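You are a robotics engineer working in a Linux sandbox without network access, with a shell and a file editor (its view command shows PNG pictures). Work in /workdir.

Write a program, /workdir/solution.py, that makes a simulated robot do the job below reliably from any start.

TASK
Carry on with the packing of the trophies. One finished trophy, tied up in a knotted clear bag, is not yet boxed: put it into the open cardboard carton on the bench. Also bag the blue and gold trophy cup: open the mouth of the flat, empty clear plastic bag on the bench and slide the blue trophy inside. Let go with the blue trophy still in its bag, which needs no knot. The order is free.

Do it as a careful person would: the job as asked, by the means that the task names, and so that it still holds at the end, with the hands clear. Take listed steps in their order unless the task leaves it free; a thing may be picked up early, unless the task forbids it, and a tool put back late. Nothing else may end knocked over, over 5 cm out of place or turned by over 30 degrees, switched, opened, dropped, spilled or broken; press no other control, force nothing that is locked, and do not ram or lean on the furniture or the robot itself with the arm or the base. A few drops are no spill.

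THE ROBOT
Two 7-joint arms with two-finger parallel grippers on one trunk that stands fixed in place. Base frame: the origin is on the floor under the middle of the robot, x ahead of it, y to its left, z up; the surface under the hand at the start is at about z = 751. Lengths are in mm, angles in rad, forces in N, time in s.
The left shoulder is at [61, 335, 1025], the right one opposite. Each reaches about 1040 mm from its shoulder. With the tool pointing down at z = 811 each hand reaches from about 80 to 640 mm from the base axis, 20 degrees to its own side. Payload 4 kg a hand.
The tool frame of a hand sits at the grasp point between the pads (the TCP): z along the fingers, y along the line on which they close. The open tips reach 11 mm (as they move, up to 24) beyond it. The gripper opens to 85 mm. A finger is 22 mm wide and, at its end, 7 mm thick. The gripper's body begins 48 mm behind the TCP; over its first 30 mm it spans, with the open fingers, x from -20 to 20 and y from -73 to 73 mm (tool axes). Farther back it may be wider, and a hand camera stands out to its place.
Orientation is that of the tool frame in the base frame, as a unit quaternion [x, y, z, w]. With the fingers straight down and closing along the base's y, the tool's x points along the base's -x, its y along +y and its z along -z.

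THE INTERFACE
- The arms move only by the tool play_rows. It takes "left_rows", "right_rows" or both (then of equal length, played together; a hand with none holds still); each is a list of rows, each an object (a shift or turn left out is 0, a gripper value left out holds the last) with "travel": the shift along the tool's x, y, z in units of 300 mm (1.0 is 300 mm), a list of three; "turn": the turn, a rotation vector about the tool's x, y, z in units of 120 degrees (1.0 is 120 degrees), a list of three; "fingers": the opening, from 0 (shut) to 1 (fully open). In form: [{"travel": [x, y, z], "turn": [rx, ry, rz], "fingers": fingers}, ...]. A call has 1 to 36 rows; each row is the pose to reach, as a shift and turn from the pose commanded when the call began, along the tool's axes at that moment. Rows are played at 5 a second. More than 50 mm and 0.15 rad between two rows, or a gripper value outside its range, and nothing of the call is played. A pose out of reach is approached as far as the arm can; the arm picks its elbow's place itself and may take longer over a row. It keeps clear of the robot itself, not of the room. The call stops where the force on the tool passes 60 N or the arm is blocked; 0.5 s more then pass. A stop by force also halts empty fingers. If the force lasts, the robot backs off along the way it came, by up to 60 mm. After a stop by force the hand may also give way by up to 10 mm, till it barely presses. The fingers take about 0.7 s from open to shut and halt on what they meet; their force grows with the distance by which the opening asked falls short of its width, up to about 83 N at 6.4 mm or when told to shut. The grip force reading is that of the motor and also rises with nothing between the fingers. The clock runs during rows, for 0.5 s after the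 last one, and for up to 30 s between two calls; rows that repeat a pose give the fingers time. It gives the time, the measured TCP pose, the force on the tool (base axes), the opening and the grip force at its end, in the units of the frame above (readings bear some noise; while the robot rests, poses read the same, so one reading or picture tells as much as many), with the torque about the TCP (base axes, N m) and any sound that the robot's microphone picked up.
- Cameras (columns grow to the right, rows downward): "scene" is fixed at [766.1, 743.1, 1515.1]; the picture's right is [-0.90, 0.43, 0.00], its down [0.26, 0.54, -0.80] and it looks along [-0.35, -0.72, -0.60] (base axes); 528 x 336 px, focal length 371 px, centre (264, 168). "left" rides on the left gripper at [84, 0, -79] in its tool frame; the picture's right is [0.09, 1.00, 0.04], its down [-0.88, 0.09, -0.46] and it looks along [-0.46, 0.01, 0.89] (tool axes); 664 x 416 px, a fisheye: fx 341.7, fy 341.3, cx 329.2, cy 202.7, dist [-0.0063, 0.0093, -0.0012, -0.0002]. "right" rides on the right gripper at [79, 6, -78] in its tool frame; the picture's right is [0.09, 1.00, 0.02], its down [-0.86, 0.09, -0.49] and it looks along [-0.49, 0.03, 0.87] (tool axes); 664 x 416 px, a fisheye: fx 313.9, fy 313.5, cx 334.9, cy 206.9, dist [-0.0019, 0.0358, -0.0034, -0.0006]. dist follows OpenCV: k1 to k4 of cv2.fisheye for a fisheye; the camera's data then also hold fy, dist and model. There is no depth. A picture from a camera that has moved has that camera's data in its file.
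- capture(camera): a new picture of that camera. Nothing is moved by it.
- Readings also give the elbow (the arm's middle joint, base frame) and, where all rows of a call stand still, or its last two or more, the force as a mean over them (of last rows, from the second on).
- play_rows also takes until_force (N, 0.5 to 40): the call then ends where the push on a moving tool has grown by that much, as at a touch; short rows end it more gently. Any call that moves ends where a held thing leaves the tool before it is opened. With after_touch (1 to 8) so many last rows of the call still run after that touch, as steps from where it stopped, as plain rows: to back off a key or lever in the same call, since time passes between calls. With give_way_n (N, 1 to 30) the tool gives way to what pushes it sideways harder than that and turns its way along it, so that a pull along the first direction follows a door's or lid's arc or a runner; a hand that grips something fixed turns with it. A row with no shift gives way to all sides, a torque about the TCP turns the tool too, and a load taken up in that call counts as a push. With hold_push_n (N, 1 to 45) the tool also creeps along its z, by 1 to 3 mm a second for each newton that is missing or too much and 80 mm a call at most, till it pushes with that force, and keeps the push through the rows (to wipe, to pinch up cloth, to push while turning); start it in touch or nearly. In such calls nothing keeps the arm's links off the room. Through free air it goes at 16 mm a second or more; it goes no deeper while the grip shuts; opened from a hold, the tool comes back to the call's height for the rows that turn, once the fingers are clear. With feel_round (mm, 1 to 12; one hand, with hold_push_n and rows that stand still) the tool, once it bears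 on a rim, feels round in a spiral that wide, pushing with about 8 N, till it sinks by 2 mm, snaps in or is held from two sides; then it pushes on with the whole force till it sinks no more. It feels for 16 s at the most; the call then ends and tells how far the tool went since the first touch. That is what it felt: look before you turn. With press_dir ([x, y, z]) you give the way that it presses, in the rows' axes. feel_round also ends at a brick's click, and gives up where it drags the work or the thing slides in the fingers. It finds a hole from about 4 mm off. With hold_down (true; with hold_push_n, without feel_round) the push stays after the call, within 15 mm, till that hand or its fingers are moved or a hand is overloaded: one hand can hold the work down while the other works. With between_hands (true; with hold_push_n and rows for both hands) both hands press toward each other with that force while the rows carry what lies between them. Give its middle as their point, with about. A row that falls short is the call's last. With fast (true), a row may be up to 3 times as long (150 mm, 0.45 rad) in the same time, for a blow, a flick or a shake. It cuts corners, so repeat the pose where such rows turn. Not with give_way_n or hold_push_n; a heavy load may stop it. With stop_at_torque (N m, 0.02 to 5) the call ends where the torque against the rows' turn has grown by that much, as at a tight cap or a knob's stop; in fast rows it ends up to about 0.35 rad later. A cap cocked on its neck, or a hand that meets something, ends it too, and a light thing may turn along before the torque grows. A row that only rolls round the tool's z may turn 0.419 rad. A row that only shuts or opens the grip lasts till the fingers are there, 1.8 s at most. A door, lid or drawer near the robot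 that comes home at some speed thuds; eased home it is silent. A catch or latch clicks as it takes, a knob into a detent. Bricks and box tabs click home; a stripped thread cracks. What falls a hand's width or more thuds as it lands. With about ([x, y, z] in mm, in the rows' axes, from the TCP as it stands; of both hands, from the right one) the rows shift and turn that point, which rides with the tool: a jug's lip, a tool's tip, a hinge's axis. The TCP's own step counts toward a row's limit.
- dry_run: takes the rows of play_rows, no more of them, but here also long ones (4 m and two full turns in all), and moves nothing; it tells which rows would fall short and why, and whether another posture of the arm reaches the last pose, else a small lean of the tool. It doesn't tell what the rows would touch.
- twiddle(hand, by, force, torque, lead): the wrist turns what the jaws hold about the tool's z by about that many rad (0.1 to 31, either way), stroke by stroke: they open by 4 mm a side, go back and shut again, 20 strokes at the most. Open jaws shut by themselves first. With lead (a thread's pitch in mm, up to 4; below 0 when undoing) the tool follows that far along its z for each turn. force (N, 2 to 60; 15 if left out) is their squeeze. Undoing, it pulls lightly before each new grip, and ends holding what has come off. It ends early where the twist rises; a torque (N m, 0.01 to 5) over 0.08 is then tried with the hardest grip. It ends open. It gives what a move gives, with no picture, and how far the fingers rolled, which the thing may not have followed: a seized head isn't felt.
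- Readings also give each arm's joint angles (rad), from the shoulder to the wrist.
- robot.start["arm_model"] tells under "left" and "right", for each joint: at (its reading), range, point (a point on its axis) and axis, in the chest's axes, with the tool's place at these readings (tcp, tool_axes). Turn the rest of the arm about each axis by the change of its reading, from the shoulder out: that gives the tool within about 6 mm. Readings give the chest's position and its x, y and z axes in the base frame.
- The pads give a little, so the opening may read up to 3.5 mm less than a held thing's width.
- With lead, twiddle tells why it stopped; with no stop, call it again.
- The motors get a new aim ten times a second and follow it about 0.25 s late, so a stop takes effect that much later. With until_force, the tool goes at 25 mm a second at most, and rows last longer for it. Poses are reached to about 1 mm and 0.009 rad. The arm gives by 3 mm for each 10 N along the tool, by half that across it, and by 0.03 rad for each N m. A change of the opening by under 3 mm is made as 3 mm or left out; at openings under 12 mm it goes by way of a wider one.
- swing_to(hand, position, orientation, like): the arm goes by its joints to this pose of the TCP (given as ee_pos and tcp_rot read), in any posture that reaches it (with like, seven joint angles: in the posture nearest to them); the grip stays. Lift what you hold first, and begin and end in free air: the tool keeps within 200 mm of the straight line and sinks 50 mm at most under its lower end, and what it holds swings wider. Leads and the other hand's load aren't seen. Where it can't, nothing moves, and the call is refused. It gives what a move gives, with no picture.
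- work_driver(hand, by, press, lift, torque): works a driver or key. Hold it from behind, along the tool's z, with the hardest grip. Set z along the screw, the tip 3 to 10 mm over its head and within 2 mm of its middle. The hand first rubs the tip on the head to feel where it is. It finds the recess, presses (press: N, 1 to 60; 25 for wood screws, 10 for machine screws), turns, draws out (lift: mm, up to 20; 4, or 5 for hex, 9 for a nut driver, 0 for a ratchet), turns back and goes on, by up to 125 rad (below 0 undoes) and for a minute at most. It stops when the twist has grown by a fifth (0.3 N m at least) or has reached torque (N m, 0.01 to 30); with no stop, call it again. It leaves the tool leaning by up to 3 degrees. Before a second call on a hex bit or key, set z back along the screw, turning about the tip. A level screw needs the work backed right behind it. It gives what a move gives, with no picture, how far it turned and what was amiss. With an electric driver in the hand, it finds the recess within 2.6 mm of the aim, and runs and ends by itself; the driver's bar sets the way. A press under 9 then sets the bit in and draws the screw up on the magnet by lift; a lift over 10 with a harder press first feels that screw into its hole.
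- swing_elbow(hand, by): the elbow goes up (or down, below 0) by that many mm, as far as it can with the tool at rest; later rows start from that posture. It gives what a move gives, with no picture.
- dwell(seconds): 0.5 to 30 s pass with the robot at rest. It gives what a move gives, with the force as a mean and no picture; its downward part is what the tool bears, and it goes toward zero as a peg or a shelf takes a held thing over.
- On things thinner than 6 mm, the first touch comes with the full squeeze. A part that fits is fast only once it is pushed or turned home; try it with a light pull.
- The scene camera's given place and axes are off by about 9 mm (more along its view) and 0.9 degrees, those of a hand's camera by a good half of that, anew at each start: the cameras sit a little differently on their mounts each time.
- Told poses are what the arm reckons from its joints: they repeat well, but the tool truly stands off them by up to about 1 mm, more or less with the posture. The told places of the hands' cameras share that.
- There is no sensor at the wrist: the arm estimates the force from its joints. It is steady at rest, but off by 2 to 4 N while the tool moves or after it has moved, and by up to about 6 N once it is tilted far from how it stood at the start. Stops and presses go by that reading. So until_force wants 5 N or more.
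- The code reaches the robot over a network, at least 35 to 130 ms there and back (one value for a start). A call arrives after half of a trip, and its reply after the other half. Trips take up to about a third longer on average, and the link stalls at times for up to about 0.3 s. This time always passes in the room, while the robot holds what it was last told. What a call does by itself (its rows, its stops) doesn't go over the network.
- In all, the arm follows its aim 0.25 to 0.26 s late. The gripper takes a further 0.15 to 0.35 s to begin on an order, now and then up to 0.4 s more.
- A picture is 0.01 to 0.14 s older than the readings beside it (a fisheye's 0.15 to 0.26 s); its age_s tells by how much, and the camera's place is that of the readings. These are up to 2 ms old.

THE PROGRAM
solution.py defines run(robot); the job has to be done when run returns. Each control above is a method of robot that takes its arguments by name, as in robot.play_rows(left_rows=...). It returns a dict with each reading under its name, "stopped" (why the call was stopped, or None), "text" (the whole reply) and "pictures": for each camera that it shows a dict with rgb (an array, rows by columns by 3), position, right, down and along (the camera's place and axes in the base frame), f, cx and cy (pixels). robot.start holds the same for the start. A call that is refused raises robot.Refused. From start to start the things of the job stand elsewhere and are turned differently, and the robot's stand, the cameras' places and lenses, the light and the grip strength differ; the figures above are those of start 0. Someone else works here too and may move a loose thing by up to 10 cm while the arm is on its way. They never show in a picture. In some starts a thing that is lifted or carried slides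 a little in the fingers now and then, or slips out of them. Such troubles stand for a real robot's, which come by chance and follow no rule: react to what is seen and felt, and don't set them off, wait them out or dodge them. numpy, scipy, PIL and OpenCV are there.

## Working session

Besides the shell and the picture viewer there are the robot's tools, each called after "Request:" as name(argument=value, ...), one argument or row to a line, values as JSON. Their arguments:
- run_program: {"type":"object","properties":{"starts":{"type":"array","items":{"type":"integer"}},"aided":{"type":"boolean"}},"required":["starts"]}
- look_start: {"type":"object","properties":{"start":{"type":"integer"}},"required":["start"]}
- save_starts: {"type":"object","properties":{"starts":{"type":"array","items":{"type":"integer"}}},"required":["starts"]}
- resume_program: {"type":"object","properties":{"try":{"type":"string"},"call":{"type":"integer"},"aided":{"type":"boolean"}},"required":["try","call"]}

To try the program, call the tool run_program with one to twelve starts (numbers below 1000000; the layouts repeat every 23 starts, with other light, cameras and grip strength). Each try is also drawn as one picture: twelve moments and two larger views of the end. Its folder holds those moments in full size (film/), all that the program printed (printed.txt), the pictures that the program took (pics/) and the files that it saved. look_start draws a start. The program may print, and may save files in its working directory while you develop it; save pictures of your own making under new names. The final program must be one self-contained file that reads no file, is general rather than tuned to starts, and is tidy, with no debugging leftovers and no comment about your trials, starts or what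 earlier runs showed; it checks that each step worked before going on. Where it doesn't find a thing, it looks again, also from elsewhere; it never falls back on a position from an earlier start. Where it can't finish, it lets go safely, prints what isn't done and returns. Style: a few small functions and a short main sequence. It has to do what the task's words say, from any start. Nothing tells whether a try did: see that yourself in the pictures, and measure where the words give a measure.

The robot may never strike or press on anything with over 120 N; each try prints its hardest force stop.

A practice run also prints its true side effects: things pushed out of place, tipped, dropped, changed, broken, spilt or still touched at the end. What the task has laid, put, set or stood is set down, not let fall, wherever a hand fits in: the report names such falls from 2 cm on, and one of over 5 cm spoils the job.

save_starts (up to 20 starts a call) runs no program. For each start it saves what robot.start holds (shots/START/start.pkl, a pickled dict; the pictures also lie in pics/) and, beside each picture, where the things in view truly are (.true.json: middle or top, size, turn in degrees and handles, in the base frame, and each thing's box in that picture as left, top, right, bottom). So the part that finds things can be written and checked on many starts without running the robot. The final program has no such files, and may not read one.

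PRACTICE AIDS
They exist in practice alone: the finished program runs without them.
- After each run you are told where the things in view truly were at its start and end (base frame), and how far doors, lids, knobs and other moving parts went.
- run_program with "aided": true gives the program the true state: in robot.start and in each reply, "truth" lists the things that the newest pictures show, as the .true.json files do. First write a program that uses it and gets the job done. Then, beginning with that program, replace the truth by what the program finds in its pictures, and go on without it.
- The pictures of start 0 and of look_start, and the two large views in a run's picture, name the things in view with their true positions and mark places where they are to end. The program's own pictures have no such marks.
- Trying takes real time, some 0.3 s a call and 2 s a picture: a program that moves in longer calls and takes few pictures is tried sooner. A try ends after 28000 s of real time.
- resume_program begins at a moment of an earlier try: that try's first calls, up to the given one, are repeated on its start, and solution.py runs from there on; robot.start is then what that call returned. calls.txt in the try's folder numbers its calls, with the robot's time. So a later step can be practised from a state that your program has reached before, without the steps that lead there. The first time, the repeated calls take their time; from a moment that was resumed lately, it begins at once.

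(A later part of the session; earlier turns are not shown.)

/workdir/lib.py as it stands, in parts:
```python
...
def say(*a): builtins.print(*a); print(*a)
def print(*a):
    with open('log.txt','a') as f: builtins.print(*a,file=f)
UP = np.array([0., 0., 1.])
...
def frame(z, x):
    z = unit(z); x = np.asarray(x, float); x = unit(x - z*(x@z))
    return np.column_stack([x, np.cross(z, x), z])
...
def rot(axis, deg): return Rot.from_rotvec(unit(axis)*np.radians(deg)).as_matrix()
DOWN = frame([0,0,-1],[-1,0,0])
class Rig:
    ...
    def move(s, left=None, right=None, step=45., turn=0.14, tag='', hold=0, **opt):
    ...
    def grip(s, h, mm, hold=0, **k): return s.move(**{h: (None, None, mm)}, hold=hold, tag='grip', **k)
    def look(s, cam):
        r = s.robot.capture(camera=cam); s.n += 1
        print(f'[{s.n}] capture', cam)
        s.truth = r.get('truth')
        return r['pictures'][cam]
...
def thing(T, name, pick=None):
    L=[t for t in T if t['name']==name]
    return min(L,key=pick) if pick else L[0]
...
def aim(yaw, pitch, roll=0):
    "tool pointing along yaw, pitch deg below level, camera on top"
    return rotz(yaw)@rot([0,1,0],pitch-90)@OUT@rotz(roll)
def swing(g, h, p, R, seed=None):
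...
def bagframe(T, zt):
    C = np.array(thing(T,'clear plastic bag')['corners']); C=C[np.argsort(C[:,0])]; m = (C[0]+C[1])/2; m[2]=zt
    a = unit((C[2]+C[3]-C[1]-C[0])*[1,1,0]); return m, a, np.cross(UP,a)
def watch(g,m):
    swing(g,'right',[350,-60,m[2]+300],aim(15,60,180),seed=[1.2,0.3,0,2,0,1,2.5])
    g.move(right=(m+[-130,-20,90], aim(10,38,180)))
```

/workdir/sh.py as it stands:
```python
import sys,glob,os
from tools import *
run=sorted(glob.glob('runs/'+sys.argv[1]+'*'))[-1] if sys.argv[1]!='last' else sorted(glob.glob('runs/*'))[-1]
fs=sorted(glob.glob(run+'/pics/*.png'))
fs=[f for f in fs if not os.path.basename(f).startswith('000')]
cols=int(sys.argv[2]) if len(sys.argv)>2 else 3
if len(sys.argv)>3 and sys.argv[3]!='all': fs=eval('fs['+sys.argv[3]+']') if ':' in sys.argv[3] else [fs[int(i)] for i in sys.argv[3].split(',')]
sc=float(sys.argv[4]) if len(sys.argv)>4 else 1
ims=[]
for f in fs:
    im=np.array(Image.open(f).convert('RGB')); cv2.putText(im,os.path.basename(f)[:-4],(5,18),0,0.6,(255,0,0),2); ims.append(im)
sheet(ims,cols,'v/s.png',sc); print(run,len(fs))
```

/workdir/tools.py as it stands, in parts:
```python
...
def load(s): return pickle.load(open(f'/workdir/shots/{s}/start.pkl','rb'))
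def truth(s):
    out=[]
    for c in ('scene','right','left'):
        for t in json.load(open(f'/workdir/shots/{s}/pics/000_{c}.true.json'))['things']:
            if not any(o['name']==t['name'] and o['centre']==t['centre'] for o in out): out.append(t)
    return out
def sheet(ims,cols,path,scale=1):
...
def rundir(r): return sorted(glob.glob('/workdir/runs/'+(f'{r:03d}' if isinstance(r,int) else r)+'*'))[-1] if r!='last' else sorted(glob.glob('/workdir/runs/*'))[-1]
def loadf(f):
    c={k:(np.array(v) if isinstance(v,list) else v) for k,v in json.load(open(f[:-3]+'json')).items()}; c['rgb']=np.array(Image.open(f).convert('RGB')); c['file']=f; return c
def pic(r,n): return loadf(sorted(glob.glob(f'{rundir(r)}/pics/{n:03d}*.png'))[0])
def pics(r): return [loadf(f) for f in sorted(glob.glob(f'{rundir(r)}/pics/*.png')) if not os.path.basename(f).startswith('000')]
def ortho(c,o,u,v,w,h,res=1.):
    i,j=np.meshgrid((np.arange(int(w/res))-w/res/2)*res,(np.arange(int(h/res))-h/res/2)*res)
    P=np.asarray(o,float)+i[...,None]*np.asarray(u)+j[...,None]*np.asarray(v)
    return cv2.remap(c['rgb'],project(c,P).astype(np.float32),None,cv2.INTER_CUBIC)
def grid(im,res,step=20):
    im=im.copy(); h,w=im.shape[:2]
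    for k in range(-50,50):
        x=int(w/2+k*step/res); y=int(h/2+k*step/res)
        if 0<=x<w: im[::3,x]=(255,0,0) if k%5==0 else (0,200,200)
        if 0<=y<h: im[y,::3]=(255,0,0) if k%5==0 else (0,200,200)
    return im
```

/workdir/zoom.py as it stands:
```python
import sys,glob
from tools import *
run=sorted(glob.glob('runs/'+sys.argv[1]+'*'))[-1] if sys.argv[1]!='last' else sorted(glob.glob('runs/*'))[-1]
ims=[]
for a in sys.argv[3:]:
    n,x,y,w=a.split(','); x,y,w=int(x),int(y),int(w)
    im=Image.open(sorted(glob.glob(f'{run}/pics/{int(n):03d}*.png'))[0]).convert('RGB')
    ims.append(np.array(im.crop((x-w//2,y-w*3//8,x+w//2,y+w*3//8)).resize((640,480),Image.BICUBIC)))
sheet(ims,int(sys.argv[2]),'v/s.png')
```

```bash
cd /workdir; python3 sh.py last 3 all 0.8; head -12 $(ls -d runs/* | tail -1)/log.txt | cut -c1-220
```

```text
runs/009_start0 5
[1] t=9.6 rt=39 swing r p=[418.9, -382.7, 903.4] err=[-0.  0. -0.] F=[3.7, -1.6, -1.4] T=[0.37, 0.62, 0.43] o=85.3 g=0.1 stop=None
      like [-1.22, 1.31, -1.08, 1.51, 0.01, 1.45, 2.01] 0.0 got [-1.22, 1.302, -1.079, 1.511, 0.002, 1.452, 2.011]
[2] t=11.2 rt=54  r p=[446.2, -368.9, 808.3] err=[-0.2 -0.   0. ] F=[2.8, -2.0, 0.3] T=[0.32, 0.46, 0.47] o=24.4 g=0.1 stop=None
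[3] capture right
[4] t=13.8 rt=81  r p=[440.0, -335.4, 797.2] err=[ 1.3 -8.1  4.3] F=[2.6, -0.6, 1.6] T=[0.07, 0.46, 0.44] o=24.4 g=0.0 stop=stopped in row 10 (right hand): the force on the tool changed by as much as was asked; the comma
      stopped in row 10 (right hand): the force on the tool changed by as much as was asked; the commanded pose now lies on the row's line, as far along as the tool got
stopped in row 10 (right hand): the force on the tool changed by as much as was asked; the commanded pose now lies on the row's line, as far along as the tool got
[5] capture right
[6] t=15.5 rt=89 grip r p=[440.8, -336.8, 796.7] err=[ 0.8 -1.4 -0.5] F=[2.5, -1.2, 1.5] T=[0.1, 0.31, 0.45] o=0.0 g=66.6 stop=None
0.0 66.6
[7] capture right
{'name': 'trophy cup', 'centre': [500.0, -180.0, 783.0], 'size': [84.0, 88.0, 227.0], 'yaw': 118.0, 'tilt': 85, 'foot_top_z': [731.0, 836.0]}
```

View /workdir/v/s.png

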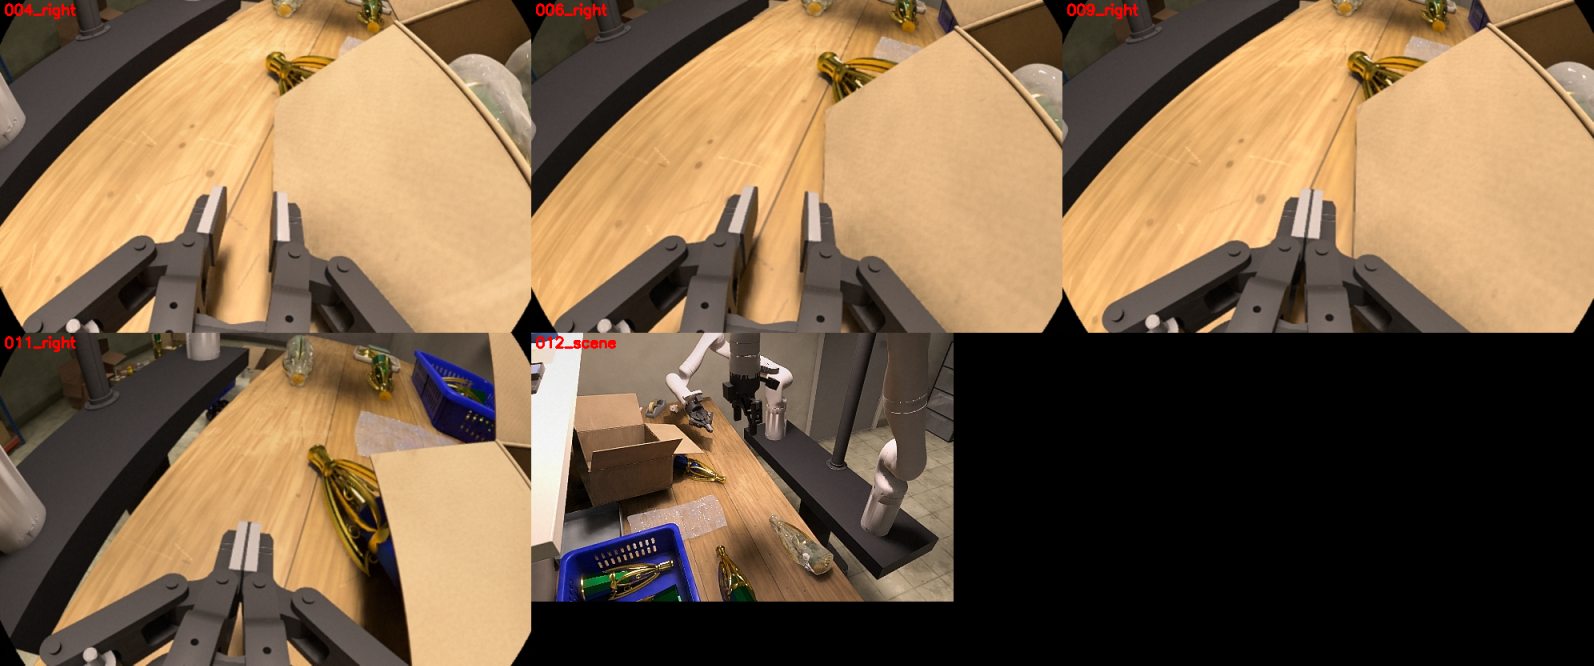

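```bash
cd /workdir; cat >> lib.py <<'E'
def project(c,P):
    d=np.asarray(P,float)-c['position']; x,y,z=d@c['right'],d@c['down'],d@c['along']
    if 'dist' not in c: return np.stack([c['cx']+c['f']*x/z,c['cy']+c['f']*y/z],-1)
    r=np.hypot(x,y)+1e-9; t=np.arctan2(r,z); k=c['dist']; t=t*(1+k[0]*t**2+k[1]*t**4+k[2]*t**6+k[3]*t**8)
    return np.stack([c['cx']+c['f']*t*x/r,c['cy']+c['fy']*t*y/r],-1)
def trophy_truth(c,T):
    t=thing(T,'trophy cup',lambda t:t['centre'][0]); o=np.array(t['centre']); k=t['size'][2]/227
    i,j=np.meshgrid(np.arange(-150,150.),np.arange(-150,150.)); P=o+np.dstack([i,j,0*i+8*k])
    im=cv2.remap(c['rgb'],project(c,P).astype(np.float32),None,cv2.INTER_LINEAR).astype(float)
    M=(im[...,2]>1.3*im[...,0]+5)&(np.hypot(i,j)>75*k)&(np.hypot(i,j)<100*k)
    return o,np.degrees(np.arctan2(-j[M].mean(),-i[M].mean())),k
E
cat > e7.py <<'E'
def run(robot):
    g = Rig(robot); g.truth = T = robot.start['truth']
    zt = thing(T,'packing carton')['foot_top_z'][0]
    m,a,b = bagframe(T,zt)
    c,yaw,k = trophy_truth(robot.start['pictures']['right'],T); say(c,yaw,k,zt,m,a)
    u = aim(yaw,5)[:,2]; rim = c-u*113.5*k; side=np.cross(UP,u)
    R = aim(yaw+6,20)
    p = rim - side*31*k + u*0
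    swing(g,'right',[330,-200,1150],aim(20,90))
    g.move(right=([380,-340,1000],aim(90,60)))
    g.move(right=(p-R[:,2]*70+[0,0,30],R,24))
    g.move(right=(p-R[:,2]*45,R,24))
    g.look('right')
    r=g.move(right=(p,R),until_force=6,step=5); say(r['stopped'])
    g.look('right')
    r=g.grip('right',0,hold=2); say(r['right_opening'],r['right_finger_force'])
    g.look('right'); say(thing(g.truth,'trophy cup',lambda t:t['centre'][0]))
    g.move(right=(p+[0,0,80],R),step=15)
    g.look('right'); say(thing(g.truth,'trophy cup',lambda t:t['centre'][0]))
    g.look('scene')
    r=robot.dwell(seconds=1); say(r['right_ft_force'],r['right_joint angles'])
E
cat lib.py e7.py > solution.py
```

```text
(no output)
```

Request:
run_program(
  starts=[20],
  aided=true,
)

```text
start 20: the program ran to its end; ended at 23 s after 13 calls; force stops 0; side effects: stock cup is still touched; stock cup lies mostly off the cloth; picture: runs/010_start20/film.png
truly, at the start (base frame, mm): knotted trophy pack middle [315.0, 308.0, 778.0], turned 22.0 degrees; packing carton middle [787.0, -498.0, 826.0], turned -180.0 degrees; trophy cup middle [380.0, -179.0, 787.0], turned 96.0 degrees; clear plastic bag middle [633.0, 113.0, 757.0]; trophy cup middle [506.0, 386.0, 787.0], turned -74.0 degrees; packing carton right flap middle [624.0, -498.0, 968.0], turned to 104.0 degrees (shut 0.0, open 110.0); packing carton near flap middle [786.0, -302.0, 949.0], turned to 140.1 degrees (shut 0.0, open 140.0)
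truly, at the end (base frame, mm): knotted trophy pack middle [315.0, 308.0, 778.0], turned 22.0 degrees; packing carton middle [787.0, -498.0, 826.0], turned -180.0 degrees; trophy cup middle [376.0, -180.0, 870.0], turned 41.0 degrees; clear plastic bag middle [633.0, 113.0, 757.0]; packing carton right flap middle [624.0, -498.0, 968.0], turned to 104.0 degrees (shut 0.0, open 110.0); packing carton near flap middle [786.0, -302.0, 949.0], turned to 140.1 degrees (shut 0.0, open 140.0); trophy cup middle [506.0, 386.0, 787.0], turned -74.0 degrees; crumpled paper middle [584.0, -650.0, 783.0], turned -19.0 degrees; trophy cup middle [787.0, -433.0, 793.0], turned -169.0 degrees; bagged trophy middle [789.0, -433.0, 792.0]
truly, parts that move: packing carton right flap turns from 0 (shut) to 110 (open) degrees: 104 at the start, 104 to 104 on the way, 104 at the end; packing carton near flap turns from 0 (shut) to 140 (open) degrees: 140.1 at the start, 140.1 to 140.1 on the way, 140.1 at the end
[ 380. -179.  787.] 87.18672624625873 1.0088105726872247 755.0 [478.5  91.5 755. ] [1.  0.1 0. ]
None
6.0 93.5
{'name': 'trophy cup', 'centre': [376.0, -180.0, 790.0], 'size': [85.0, 89.0, 229.0], 'yaw': 43.0, 'tilt': 84, 'foot_top_z': [732.0, 849.0]}
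{'name': 'trophy cup', 'centre': [376.0, -180.0, 871.0], 'size': [85.0, 89.0, 229.0], 'yaw': 41.0, 'tilt': 84, 'foot_top_z': [812.0, 930.0]}
[-0.9, 2.4, -0.8] [-0.799, 0.953, -0.276, 1.864, -0.709, 1.307, 2.723]
```

```bash
cd /workdir; python3 sh.py last 3 all 0.8; head -16 $(ls -d runs/* | tail -1)/log.txt | cut -c1-160
```

```text
runs/010_start20 5
[ 380. -179.  787.] 87.18672624625873 1.0088105726872247 755.0 [478.5  91.5 755. ] [1.  0.1 0. ]
[1] t=8.6 rt=7 swing r p=[330.3, -200.3, 1149.3] err=[ 0.3 -0.3 -0.7] F=[0.8, 0.1, 0.4] T=[0.09, 0.07, -0.23] o=85.2 g=0.0 stop=None
      like [0.44, -0.03, -0.01, 1.56, 0.0, 1.62, -0.1] 0.0 got [0.15, -0.026, -0.283, 1.553, -0.005, 1.614, -0.086]
[2] t=11.7 rt=10  r p=[379.8, -339.4, 1000.6] err=[-0.2  0.6  0.6] F=[-0.1, 1.0, -0.3] T=[-0.1, -0.03, -0.08] o=85.2 g=0.0 stop=None
[3] t=13.5 rt=11  r p=[409.1, -359.4, 851.3] err=[-0.1  0.7  0.4] F=[-0.7, 2.2, -0.1] T=[-0.27, -0.04, -0.4] o=24.0 g=0.0 stop=None
[4] t=14.5 rt=12  r p=[407.5, -335.8, 812.4] err=[-0.4  0.9  0. ] F=[-1.1, 1.3, 2.2] T=[-0.28, -0.06, -0.24] o=24.0 g=0.1 stop=None
[5] capture right
[6] t=17.3 rt=16  r p=[405.5, -293.4, 797.5] err=[-0.   1.1  0.5] F=[-0.9, 1.7, 2.2] T=[-0.24, -0.02, -0.38] o=24.0 g=0.1 stop=None
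None
[7] capture right
[8] t=19.4 rt=20 grip r p=[405.3, -293.7, 797.6] err=[-0.2  0.8  0.6] F=[1.0, 2.0, 2.8] T=[-0.21, -0.1, -0.2] o=6.0 g=93.5 stop=None
6.0 93.5
[9] capture right
{'name': 'trophy cup', 'centre': [376.0, -180.0, 790.0], 'size': [85.0, 89.0, 229.0], 'yaw': 43.0, 'tilt': 84, 'foot_top_z': [732.0, 849.0]}
[10] t=21.4 rt=24  r p=[405.4, -293.2, 877.8] err=[-0.1  1.3  0.8] F=[-1.0, 3.0, -0.6] T=[-0.49, -0.07, -0.35] o=6.0 g=93.2 stop=None
[11] capture right
```

View /workdir/v/s.png

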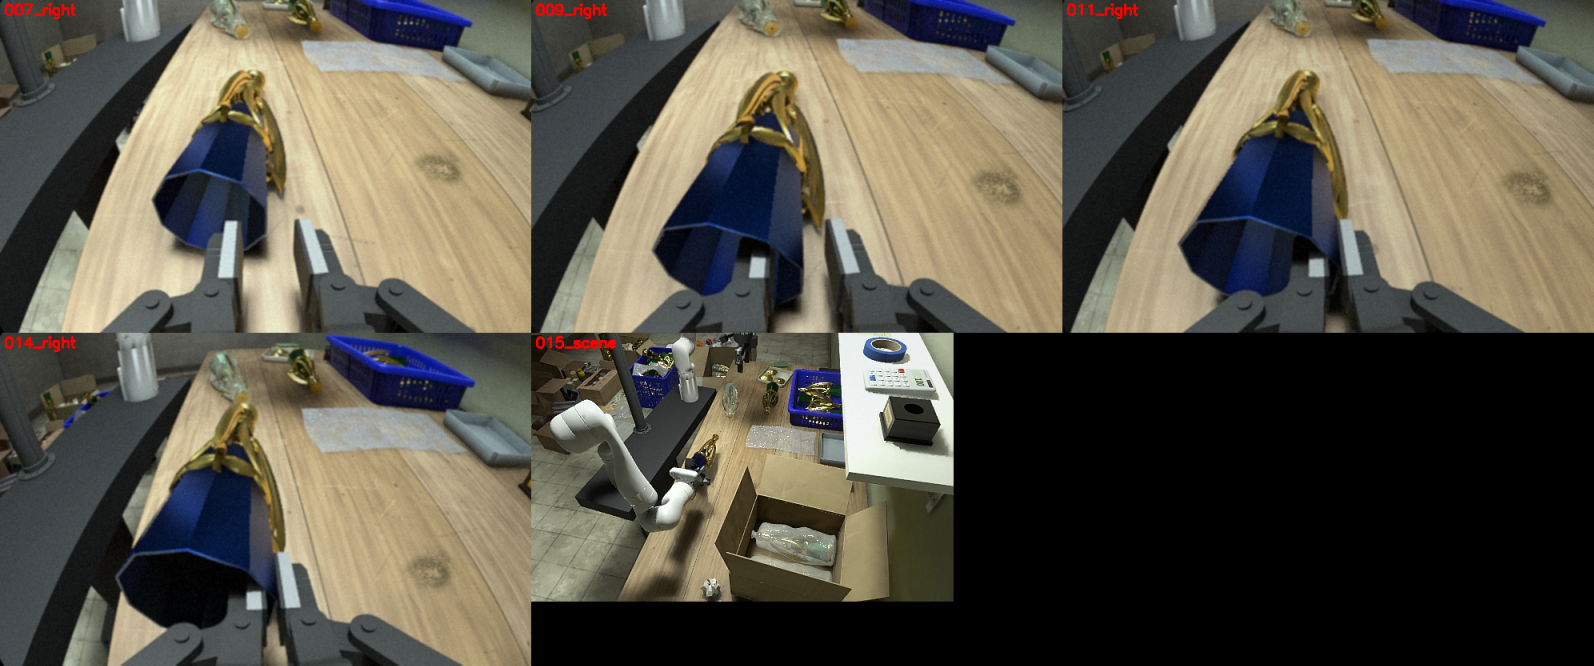

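```bash
cd /workdir; python3 zoom.py 008 2 46,300,210,200 47,315,250,320; cp v/s.png v/a.png
cat > e8.py <<'E'
def run(robot):
    g = Rig(robot); g.truth = T = robot.start['truth']
    zt = thing(T,'packing carton')['foot_top_z'][0]; k=thing(T,'packing carton')['size'][0]/293
    m,a,b = bagframe(T,zt)
    g.move(left=(m+[20,0,100], DOWN))
    watch(g,m)
    for op, f, d in ((36,4,14),(36,4,14),(44,4,14)):
        m,a,b = bagframe(g.truth,zt); R=frame(-UP,-a)
        q = m+a*d
        g.move(left=(q+[0,0,50], R, op*k),hold=2)
        g.move(left=(q+[0,0,28], R))
        r0=g.move(left=(None,None), hold=4, hold_push_n=f)
        r=g.grip('left',0,hold=1, hold_push_n=f)
        say(op,f,round(k,2),r0['left_ee_pos'][2]-zt,r['left_ee_pos'][2]-zt,r['left_ft_force'],r['left_opening'],r['left_finger_force'],round(time.time()-g.t0))
        r=g.move(left=(q+[0,0,100], R), step=15)
        g.look('right'); g.look('left')
        if r['left_opening']>0.7: break
    for h,lean in ((130,0),(160,30)):
        g.move(left=(q+[0,0,h], rot(b,lean)@R), step=15)
        g.look('right'); g.look('left')
E
cat lib.py e8.py > solution.py
```

```text
(no output)
```

View /workdir/v/a.png

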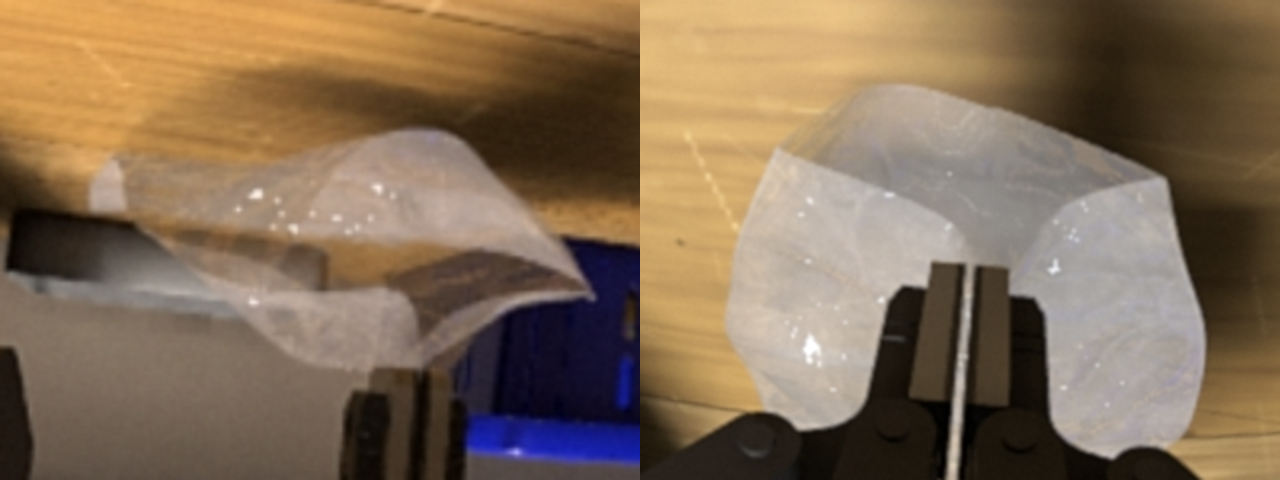

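Request:
run_program(
  starts=[20,14,12],
  aided=true,
)

```text
start 20: the program ran to its end; ended at 25 s after 16 calls; force stops 0; side effects: bag was pushed out of place; bag is still touched; stock cup lies mostly off the cloth; picture: runs/011_start20/film.png
truly, at the start (base frame, mm): knotted trophy pack middle [315.0, 308.0, 778.0], turned 22.0 degrees; packing carton middle [787.0, -498.0, 826.0], turned -180.0 degrees; trophy cup middle [380.0, -179.0, 787.0], turned 96.0 degrees; clear plastic bag middle [633.0, 113.0, 757.0]; trophy cup middle [506.0, 386.0, 787.0], turned -74.0 degrees; packing carton right flap middle [624.0, -498.0, 968.0], turned to 104.0 degrees (shut 0.0, open 110.0); packing carton near flap middle [786.0, -302.0, 949.0], turned to 140.1 degrees (shut 0.0, open 140.0)
truly, at the end (base frame, mm): knotted trophy pack middle [315.0, 308.0, 778.0], turned 22.0 degrees; packing carton middle [787.0, -498.0, 826.0], turned -180.0 degrees; trophy cup middle [380.0, -179.0, 787.0], turned 96.0 degrees; clear plastic bag middle [554.0, 103.0, 795.0]; trophy cup middle [506.0, 386.0, 787.0], turned -74.0 degrees; trophy cup middle [774.0, 307.0, 795.0], turned 167.0 degrees; weighing tray middle [905.0, 95.0, 773.0], turned 6.0 degrees; shallow crate middle [765.0, 424.0, 807.0], turned 6.0 degrees; trophy cup middle [768.0, 424.0, 795.0], turned -3.0 degrees
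truly, parts that move: packing carton right flap turns from 0 (shut) to 110 (open) degrees: 104 at the start, 104 to 104 on the way, 104 at the end; packing carton near flap turns from 0 (shut) to 140 (open) degrees: 140.1 at the start, 140.1 to 140.1 on the way, 140.1 at the end
36 4 1.01 23.600000000000023 24.899999999999977 [1.9, -0.3, 3.9] 1.7 2.9 58

start 14: the program ran to its end; ended at 18 s after 16 calls; force stops 0; side effects: bag was pushed out of place; bag is still touched; stock cup lies mostly off the cloth; picture: runs/011_start14/film.png
truly, at the start (base frame, mm): knotted trophy pack middle [315.0, 365.0, 881.0], turned 11.0 degrees; packing carton middle [903.0, -524.0, 934.0], turned -78.0 degrees; trophy cup middle [364.0, -211.0, 890.0], turned 73.0 degrees; clear plastic bag middle [664.0, 95.0, 857.0]
truly, at the end (base frame, mm): knotted trophy pack middle [315.0, 365.0, 881.0], turned 11.0 degrees; packing carton middle [903.0, -524.0, 934.0], turned -78.0 degrees; trophy cup middle [364.0, -211.0, 890.0], turned 73.0 degrees; clear plastic bag middle [580.0, 104.0, 894.0]; trophy cup middle [543.0, 408.0, 890.0], turned -78.0 degrees; trophy cup middle [835.0, 300.0, 899.0], turned 163.0 degrees
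36 4 1.12 23.200000000000045 24.700000000000045 [-0.6, 2.7, 4.1] 1.5 24.5 32

start 12: the program ran to its end; ended at 21 s after 16 calls; force stops 0; side effects: bag was pushed out of place; bag is still touched; stock cup lies mostly off the cloth; picture: runs/011_start12/film.png
truly, at the start (base frame, mm): knotted trophy pack middle [316.0, 331.0, 764.0], turned 25.0 degrees; packing carton middle [789.0, -457.0, 810.0], turned 5.0 degrees; trophy cup middle [395.0, -156.0, 772.0], turned 97.0 degrees; clear plastic bag middle [638.0, 126.0, 743.0]; packing carton left flap middle [610.0, -471.0, 937.0], turned to 125.1 degrees (shut 0.0, open 125.0); trophy cup middle [514.0, 391.0, 772.0], turned -74.0 degrees; packing carton rear flap middle [778.0, -314.0, 953.0], turned to 96.0 degrees (shut 0.0, open 110.0)
truly, at the end (base frame, mm): knotted trophy pack middle [316.0, 331.0, 764.0], turned 25.0 degrees; packing carton middle [789.0, -457.0, 810.0], turned 5.0 degrees; trophy cup middle [395.0, -156.0, 772.0], turned 97.0 degrees; clear plastic bag middle [551.0, 112.0, 784.0]; trophy cup middle [514.0, 391.0, 772.0], turned -74.0 degrees; trophy cup middle [774.0, 312.0, 780.0], turned -155.0 degrees; weighing tray middle [901.0, 109.0, 760.0], turned 6.0 degrees; shallow crate middle [765.0, 428.0, 791.0], turned 6.0 degrees; trophy cup middle [767.0, 428.0, 779.0], turned -3.0 degrees
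truly, parts that move: packing carton left flap turns from 0 (shut) to 125 (open) degrees: 125.1 at the start, 125.1 to 125.1 on the way, 125.1 at the end; packing carton rear flap turns from 0 (shut) to 110 (open) degrees: 96 at the start, 96 to 96 on the way, 96 at the end
36 4 0.97 23.5 24.899999999999977 [0.6, 0.5, 4.5] 1.1 43.9 33
```

```bash
cd /workdir; ls runs | tail -4
```

```text
010_start20
011_start12
011_start14
011_start20
```

```bash
cd /workdir; cat > cz.py <<'E'
import sys
from tools import *
# usage: runs cols dx,dy,dz(from mouth) size_mm [slice]
runs=[]
for r in sys.argv[1].split('+'):
    if r=='last': r=os.path.basename(rundir('last'))[:3]
    runs+=sorted(glob.glob('runs/'+r+'*'))
S=float(sys.argv[4]); cols=int(sys.argv[2]); W=min(480,1800//cols); ims=[]
for run in runs:
    T=truth(int(run.split('start')[1].split('_')[0])%23); C=np.array([t for t in T if 'plastic' in t['name']][0]['corners']); P=(C[1]+C[2])/2+eval(sys.argv[3])
    fs=[f for f in sorted(glob.glob(run+'/pics/*.png')) if not os.path.basename(f).startswith('000')]
    if len(sys.argv)>5: fs=eval('fs['+sys.argv[5]+']')
    for f in fs:
        c=loadf(f); u,v=project(c,P); w=min(664,c['f']*2*np.arctan(S/2/np.linalg.norm(P-c['position'])))
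        H=c['rgb'].shape[0]; v=np.clip(v,min(w*3/8,H/2),max(H-w*3/8,H/2))
        im=np.array(Image.fromarray(c['rgb']).crop((int(u-w/2),int(v-w*3/8),int(u+w/2),int(v+w*3/8))).resize((W,W*3//4),Image.BICUBIC))
        if c['down'][2]>0.3: im=im[::-1,::-1].copy()
        cv2.putText(im,run.split('start')[1]+' '+os.path.basename(f)[:-4],(5,14),0,0.45,(255,0,0),1); ims.append(im)
    while len(ims)%cols: ims.append(np.zeros_like(ims[0]))
sheet(ims,cols,'v/s.png')
E
python3 cz.py last 6 0,0,60 240
```

```text
(no output)
```

View /workdir/v/s.png

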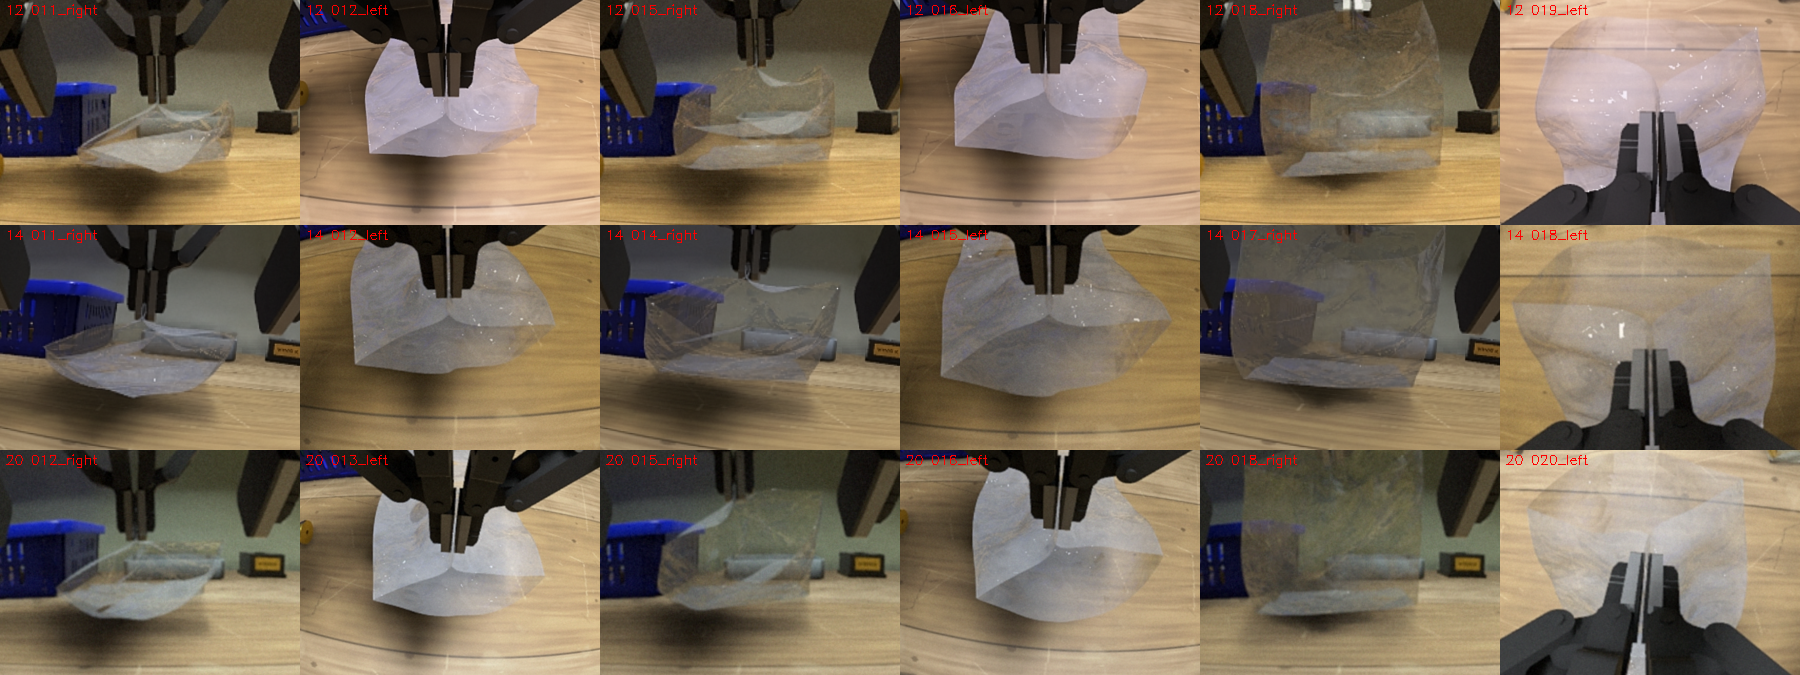

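```bash
cd /workdir; cat >> lib.py <<'E'
def pinch(g,zt,k,tries=((36,4,14),(36,4,14),(44,4,14))):
    for op, f, d in tries:
        m,a,b = bagframe(g.truth,zt); R=frame(-UP,-a)
        q = m+a*d
        g.move(left=(q+[0,0,50], R, op*k),hold=2)
        g.move(left=(q+[0,0,28], R))
        r0=g.move(left=(None,None), hold=4, hold_push_n=f)
        r=g.grip('left',0,hold=1, hold_push_n=f)
        say('pinch',op,f,round(k,2),r['left_ft_force'],r['left_opening'],r['left_finger_force'],round(time.time()-g.t0))
        r=g.move(left=(q+[0,0,80], R), step=15)
        g.look('left')
        if r['left_opening']>0.7: break
    return q,a,b,R
E
cat > e8.py <<'E'
def run(robot):
    g = Rig(robot); g.truth = T = robot.start['truth']
    zt = thing(T,'packing carton')['foot_top_z'][0]; k=thing(T,'packing carton')['size'][0]/293
    m,a,b = bagframe(T,zt)
    g.move(left=(m+[20,0,100], DOWN))
    g.move(right=(m+[-30,-250,250],aim(70,70,180)))
    g.move(right=(m+[0,-170,110],aim(85,34,180)))
    q,a,b,R=pinch(g,zt,k)
    for h,lean in ((50,0),(80,0),(110,0),(80,20),(110,20),(110,40),(160,40),(220,40)):
        RR=rot(b,lean)@R
        g.move(left=(q+[0,0,h]-RR[:,2]*24, RR), step=15,hold=2)
        g.look('right'); g.look('left')
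E
cat lib.py e8.py > solution.py
```

```text
(no output)
```

Request:
run_program(
  starts=[14],
  aided=true,
)

```text
start 14: the program ran to its end; ended at 37 s after 39 calls; force stops 0; side effects: bag was pushed out of place; bag is still touched; stock cup lies mostly off the cloth; picture: runs/012_start14/film.png
truly, at the start (base frame, mm): knotted trophy pack middle [315.0, 365.0, 881.0], turned 11.0 degrees; packing carton middle [903.0, -524.0, 934.0], turned -78.0 degrees; trophy cup middle [364.0, -211.0, 890.0], turned 73.0 degrees; clear plastic bag middle [664.0, 95.0, 857.0]
truly, at the end (base frame, mm): knotted trophy pack middle [315.0, 365.0, 881.0], turned 11.0 degrees; packing carton middle [903.0, -524.0, 934.0], turned -78.0 degrees; trophy cup middle [366.0, -179.0, 890.0], turned 92.0 degrees; clear plastic bag middle [597.0, 112.0, 884.0]; trophy cup middle [543.0, 408.0, 890.0], turned -78.0 degrees; trophy cup middle [835.0, 300.0, 899.0], turned 163.0 degrees; packing carton left flap middle [859.0, -322.0, 1080.0], turned to 125.1 degrees (shut 0.0, open 125.0)
truly, parts that move: packing carton left flap turns from 0 (shut) to 125 (open) degrees: 125.1 at the start, 125.1 to 125.1 on the way, 125.1 at the end
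pinch 36 4 1.12 [0.7, 1.6, 4.8] 0.0 19.2 22
pinch 36 4 1.12 [-1.7, 1.5, 4.2] 1.5 3.6 65
```

```bash
cd /workdir; grep -i "reach" $(ls -d runs/* | tail -1)/log.txt | cut -c1-200; python3 -c "
from tools import *
P=pics('last')[1:]
C=np.array([t for t in truth(14) if 'plastic' in t['name']][0]['corners']); m=(C[1]+C[2])/2
ims=[]
for c in P[0::2]:
    im=ortho(c,m+[60,0,100],[1,0,0],[0,0,-1],360,280,.8); im=(255*(im/255)**.7).astype(np.uint8)
    ims.append(grid(im,.8,40))
for c in P[1::2]: ims.append(cv2.resize(c['rgb'][:,65:600],(450,350)))
sheet(ims[:4]+ims[8:12]+ims[4:8]+ims[12:],4,'v/s.png')
"
```

```text
      right hand out of reach, approached as far as the arm can: row 4 (row 4: joint 6, 7 at its end (1 is at the shoulder); short by 10.0 mm and 0.035 rad)
      left hand out of reach, approached as far as the arm can: row 3 (row 3: joint 6 at its end (1 is at the shoulder); short by 3.0 mm and 0.122 rad)
      left hand out of reach, approached as far as the arm can: row 1 (row 1: joint 6 at its end (1 is at the shoulder); short by 8.0 mm and 0.0 rad)
      left hand out of reach, approached as far as the arm can: row 1 (row 1: joint 6 at its end (1 is at the shoulder); short by 10.0 mm and 0.017 rad)
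```

View /workdir/v/s.png

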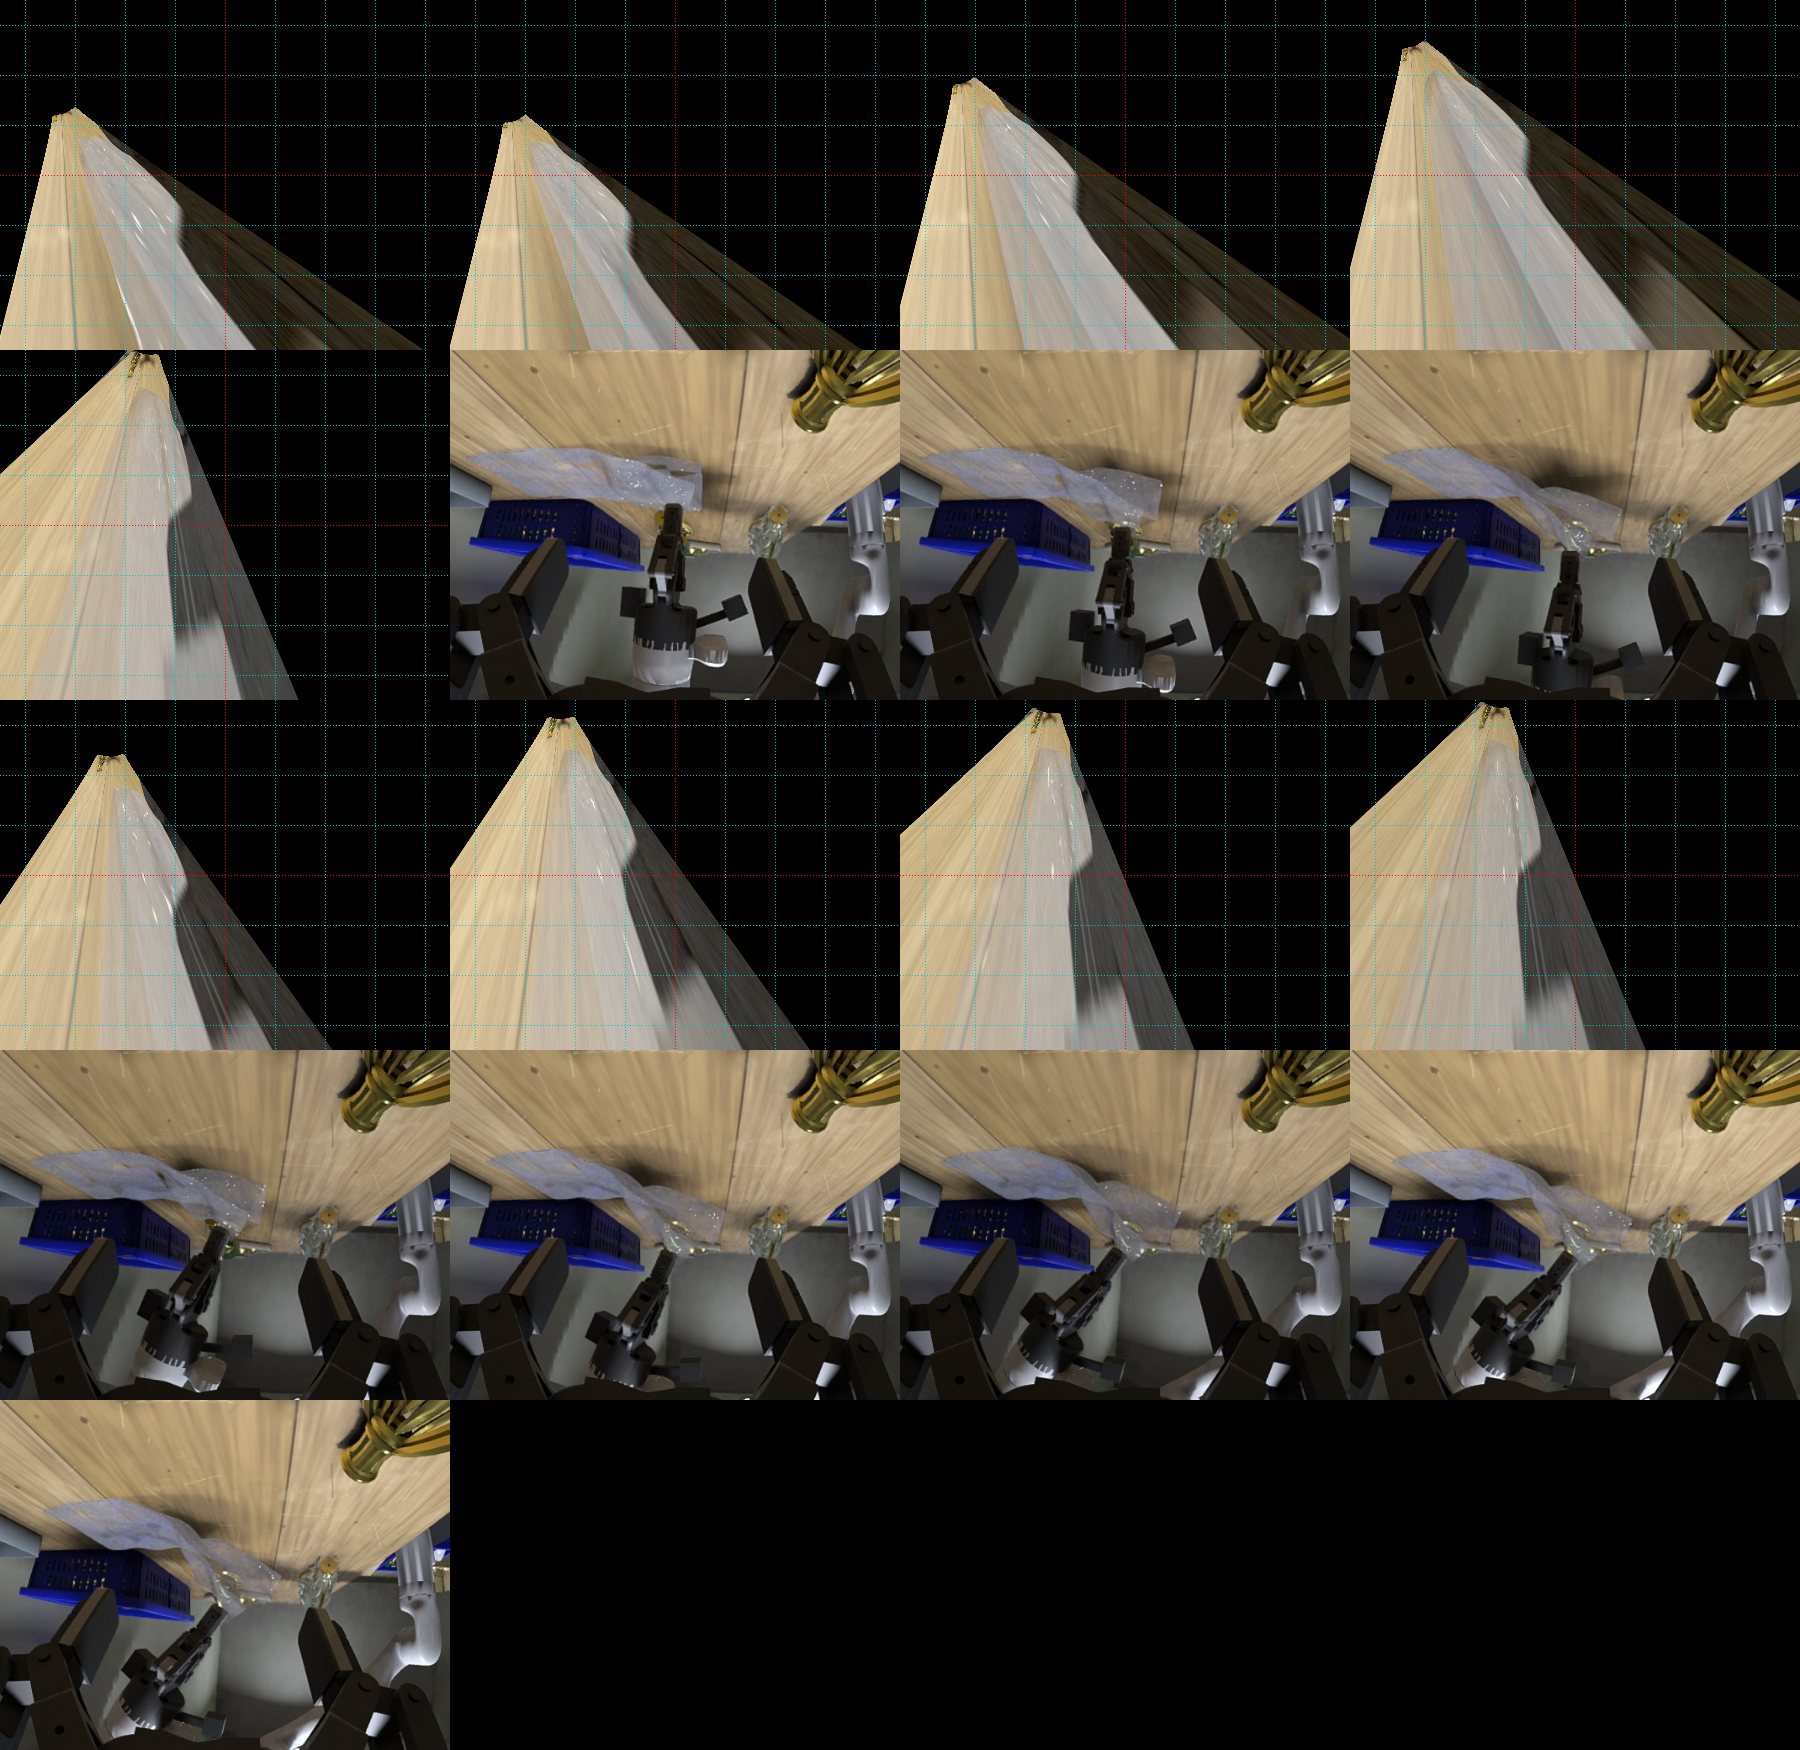

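```bash
cd /workdir; python3 -c "
from tools import *
P=pics('last')[2:14]
C=np.array([t for t in truth(14) if 'plastic' in t['name']][0]['corners']); m=(C[1]+C[2])/2
ims=[]
for c in P[0::2]:
    im=ortho(c,m+[40,0,80],[1,0,0],[0,0,-1],240,200,.8); im=(255*(im/255)**.7).astype(np.uint8)
    ims.append(grid(im,.8,40))
for c in P[1::2]: ims.append(cv2.resize(c['rgb'][:,82:582],(300,250))[::-1,::-1])
sheet(ims,6,'v/s.png')
"
```

```text
(no output)
```

View /workdir/v/s.png

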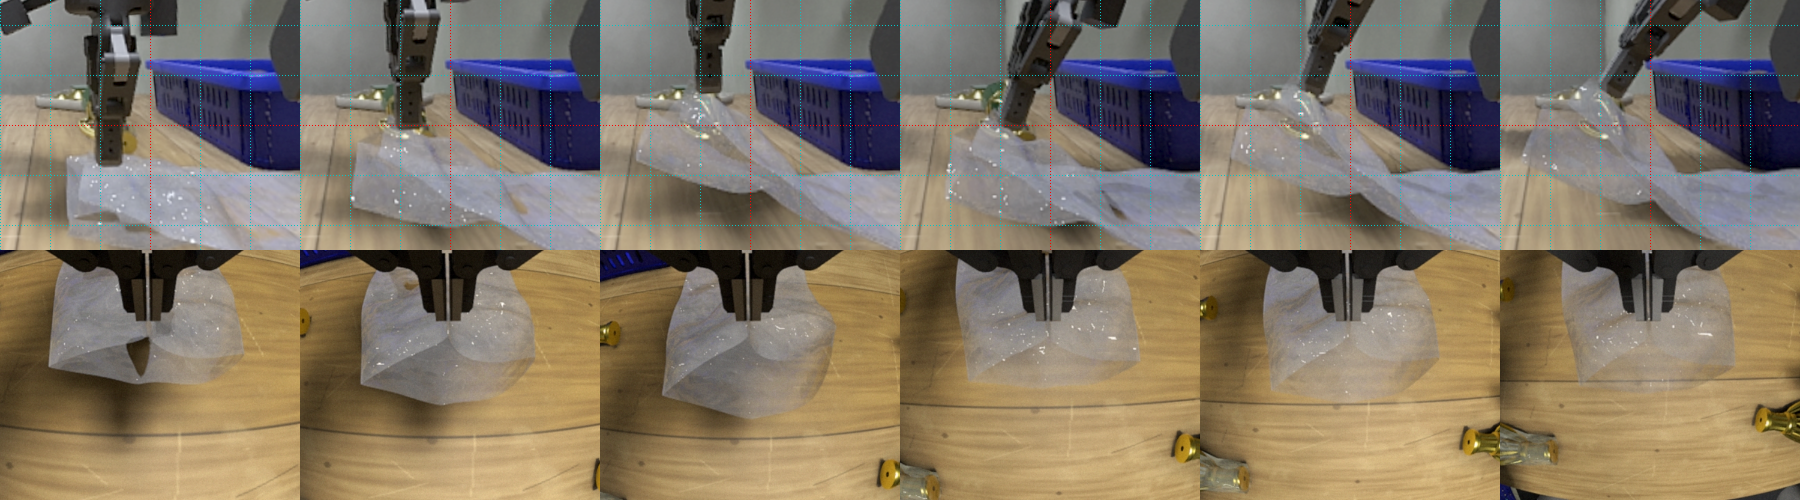

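```bash
cd /workdir; cat > t2.py <<'E'
from tools import *
from scipy.spatial.transform import Rotation as Rot
np.set_printoptions(precision=2,suppress=True)
L=[]
for s in range(23):
    d=load(s)
    for h in ('left','right'):
        R=Rot.from_quat(d[h+'_tcp_rot']).as_matrix(); c=d['pictures'][h]
        L.append(np.r_[R.T@(c['position']-d[h+'_ee_pos']),R.T@c['along'],R.T@c['right'],c['f']])
L=np.array(L); print(L.min(0),L.max(0),sep='\n')
ims=[]
for s in (0,3,4,6,10,9):
    c=load(s)['pictures']['scene']; im=cv2.resize(c['rgb'],None,fx=1.25,fy=1.25)
    def line(a,b,col):
        p=(project(c,[a,b])*1.25).astype(int); cv2.line(im,tuple(p[0].tolist()),tuple(p[1].tolist()),col,1)
    line([0,0,740],[0,0,1600],(255,0,0))
    for a,b in (([150,-430,740],[150,430,740]),([-50,-430,740],[-50,430,740])): line(a,b,(0,255,0))
    T=truth(s); C=np.array([t for t in T if 'plastic' in t['name']][0]['corners']); k=[t for t in T if t['name']=='packing carton'][0]['size'][0]/293
    a=C[0]-C[1]; a/=np.linalg.norm(a); a[2]=0; b=np.cross([0,0,1],a); o=C.mean(0)
    for x,z,col in ((200,550,(255,0,255)),):
        line(o+k*(a*x-b*500+[0,0,z]),o+k*(a*x+b*500+[0,0,z]),col)
    ims.append(im)
sheet(ims,3,'v/s.png')
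E
python3 t2.py
```

```text
[ 74.59  -5.64 -81.5   -0.51  -0.07   0.86  -0.11   0.99  -0.1  298.7 ]
[ 86.3    6.9  -74.3   -0.35   0.07   0.94   0.1    1.     0.09 354.9 ]
```

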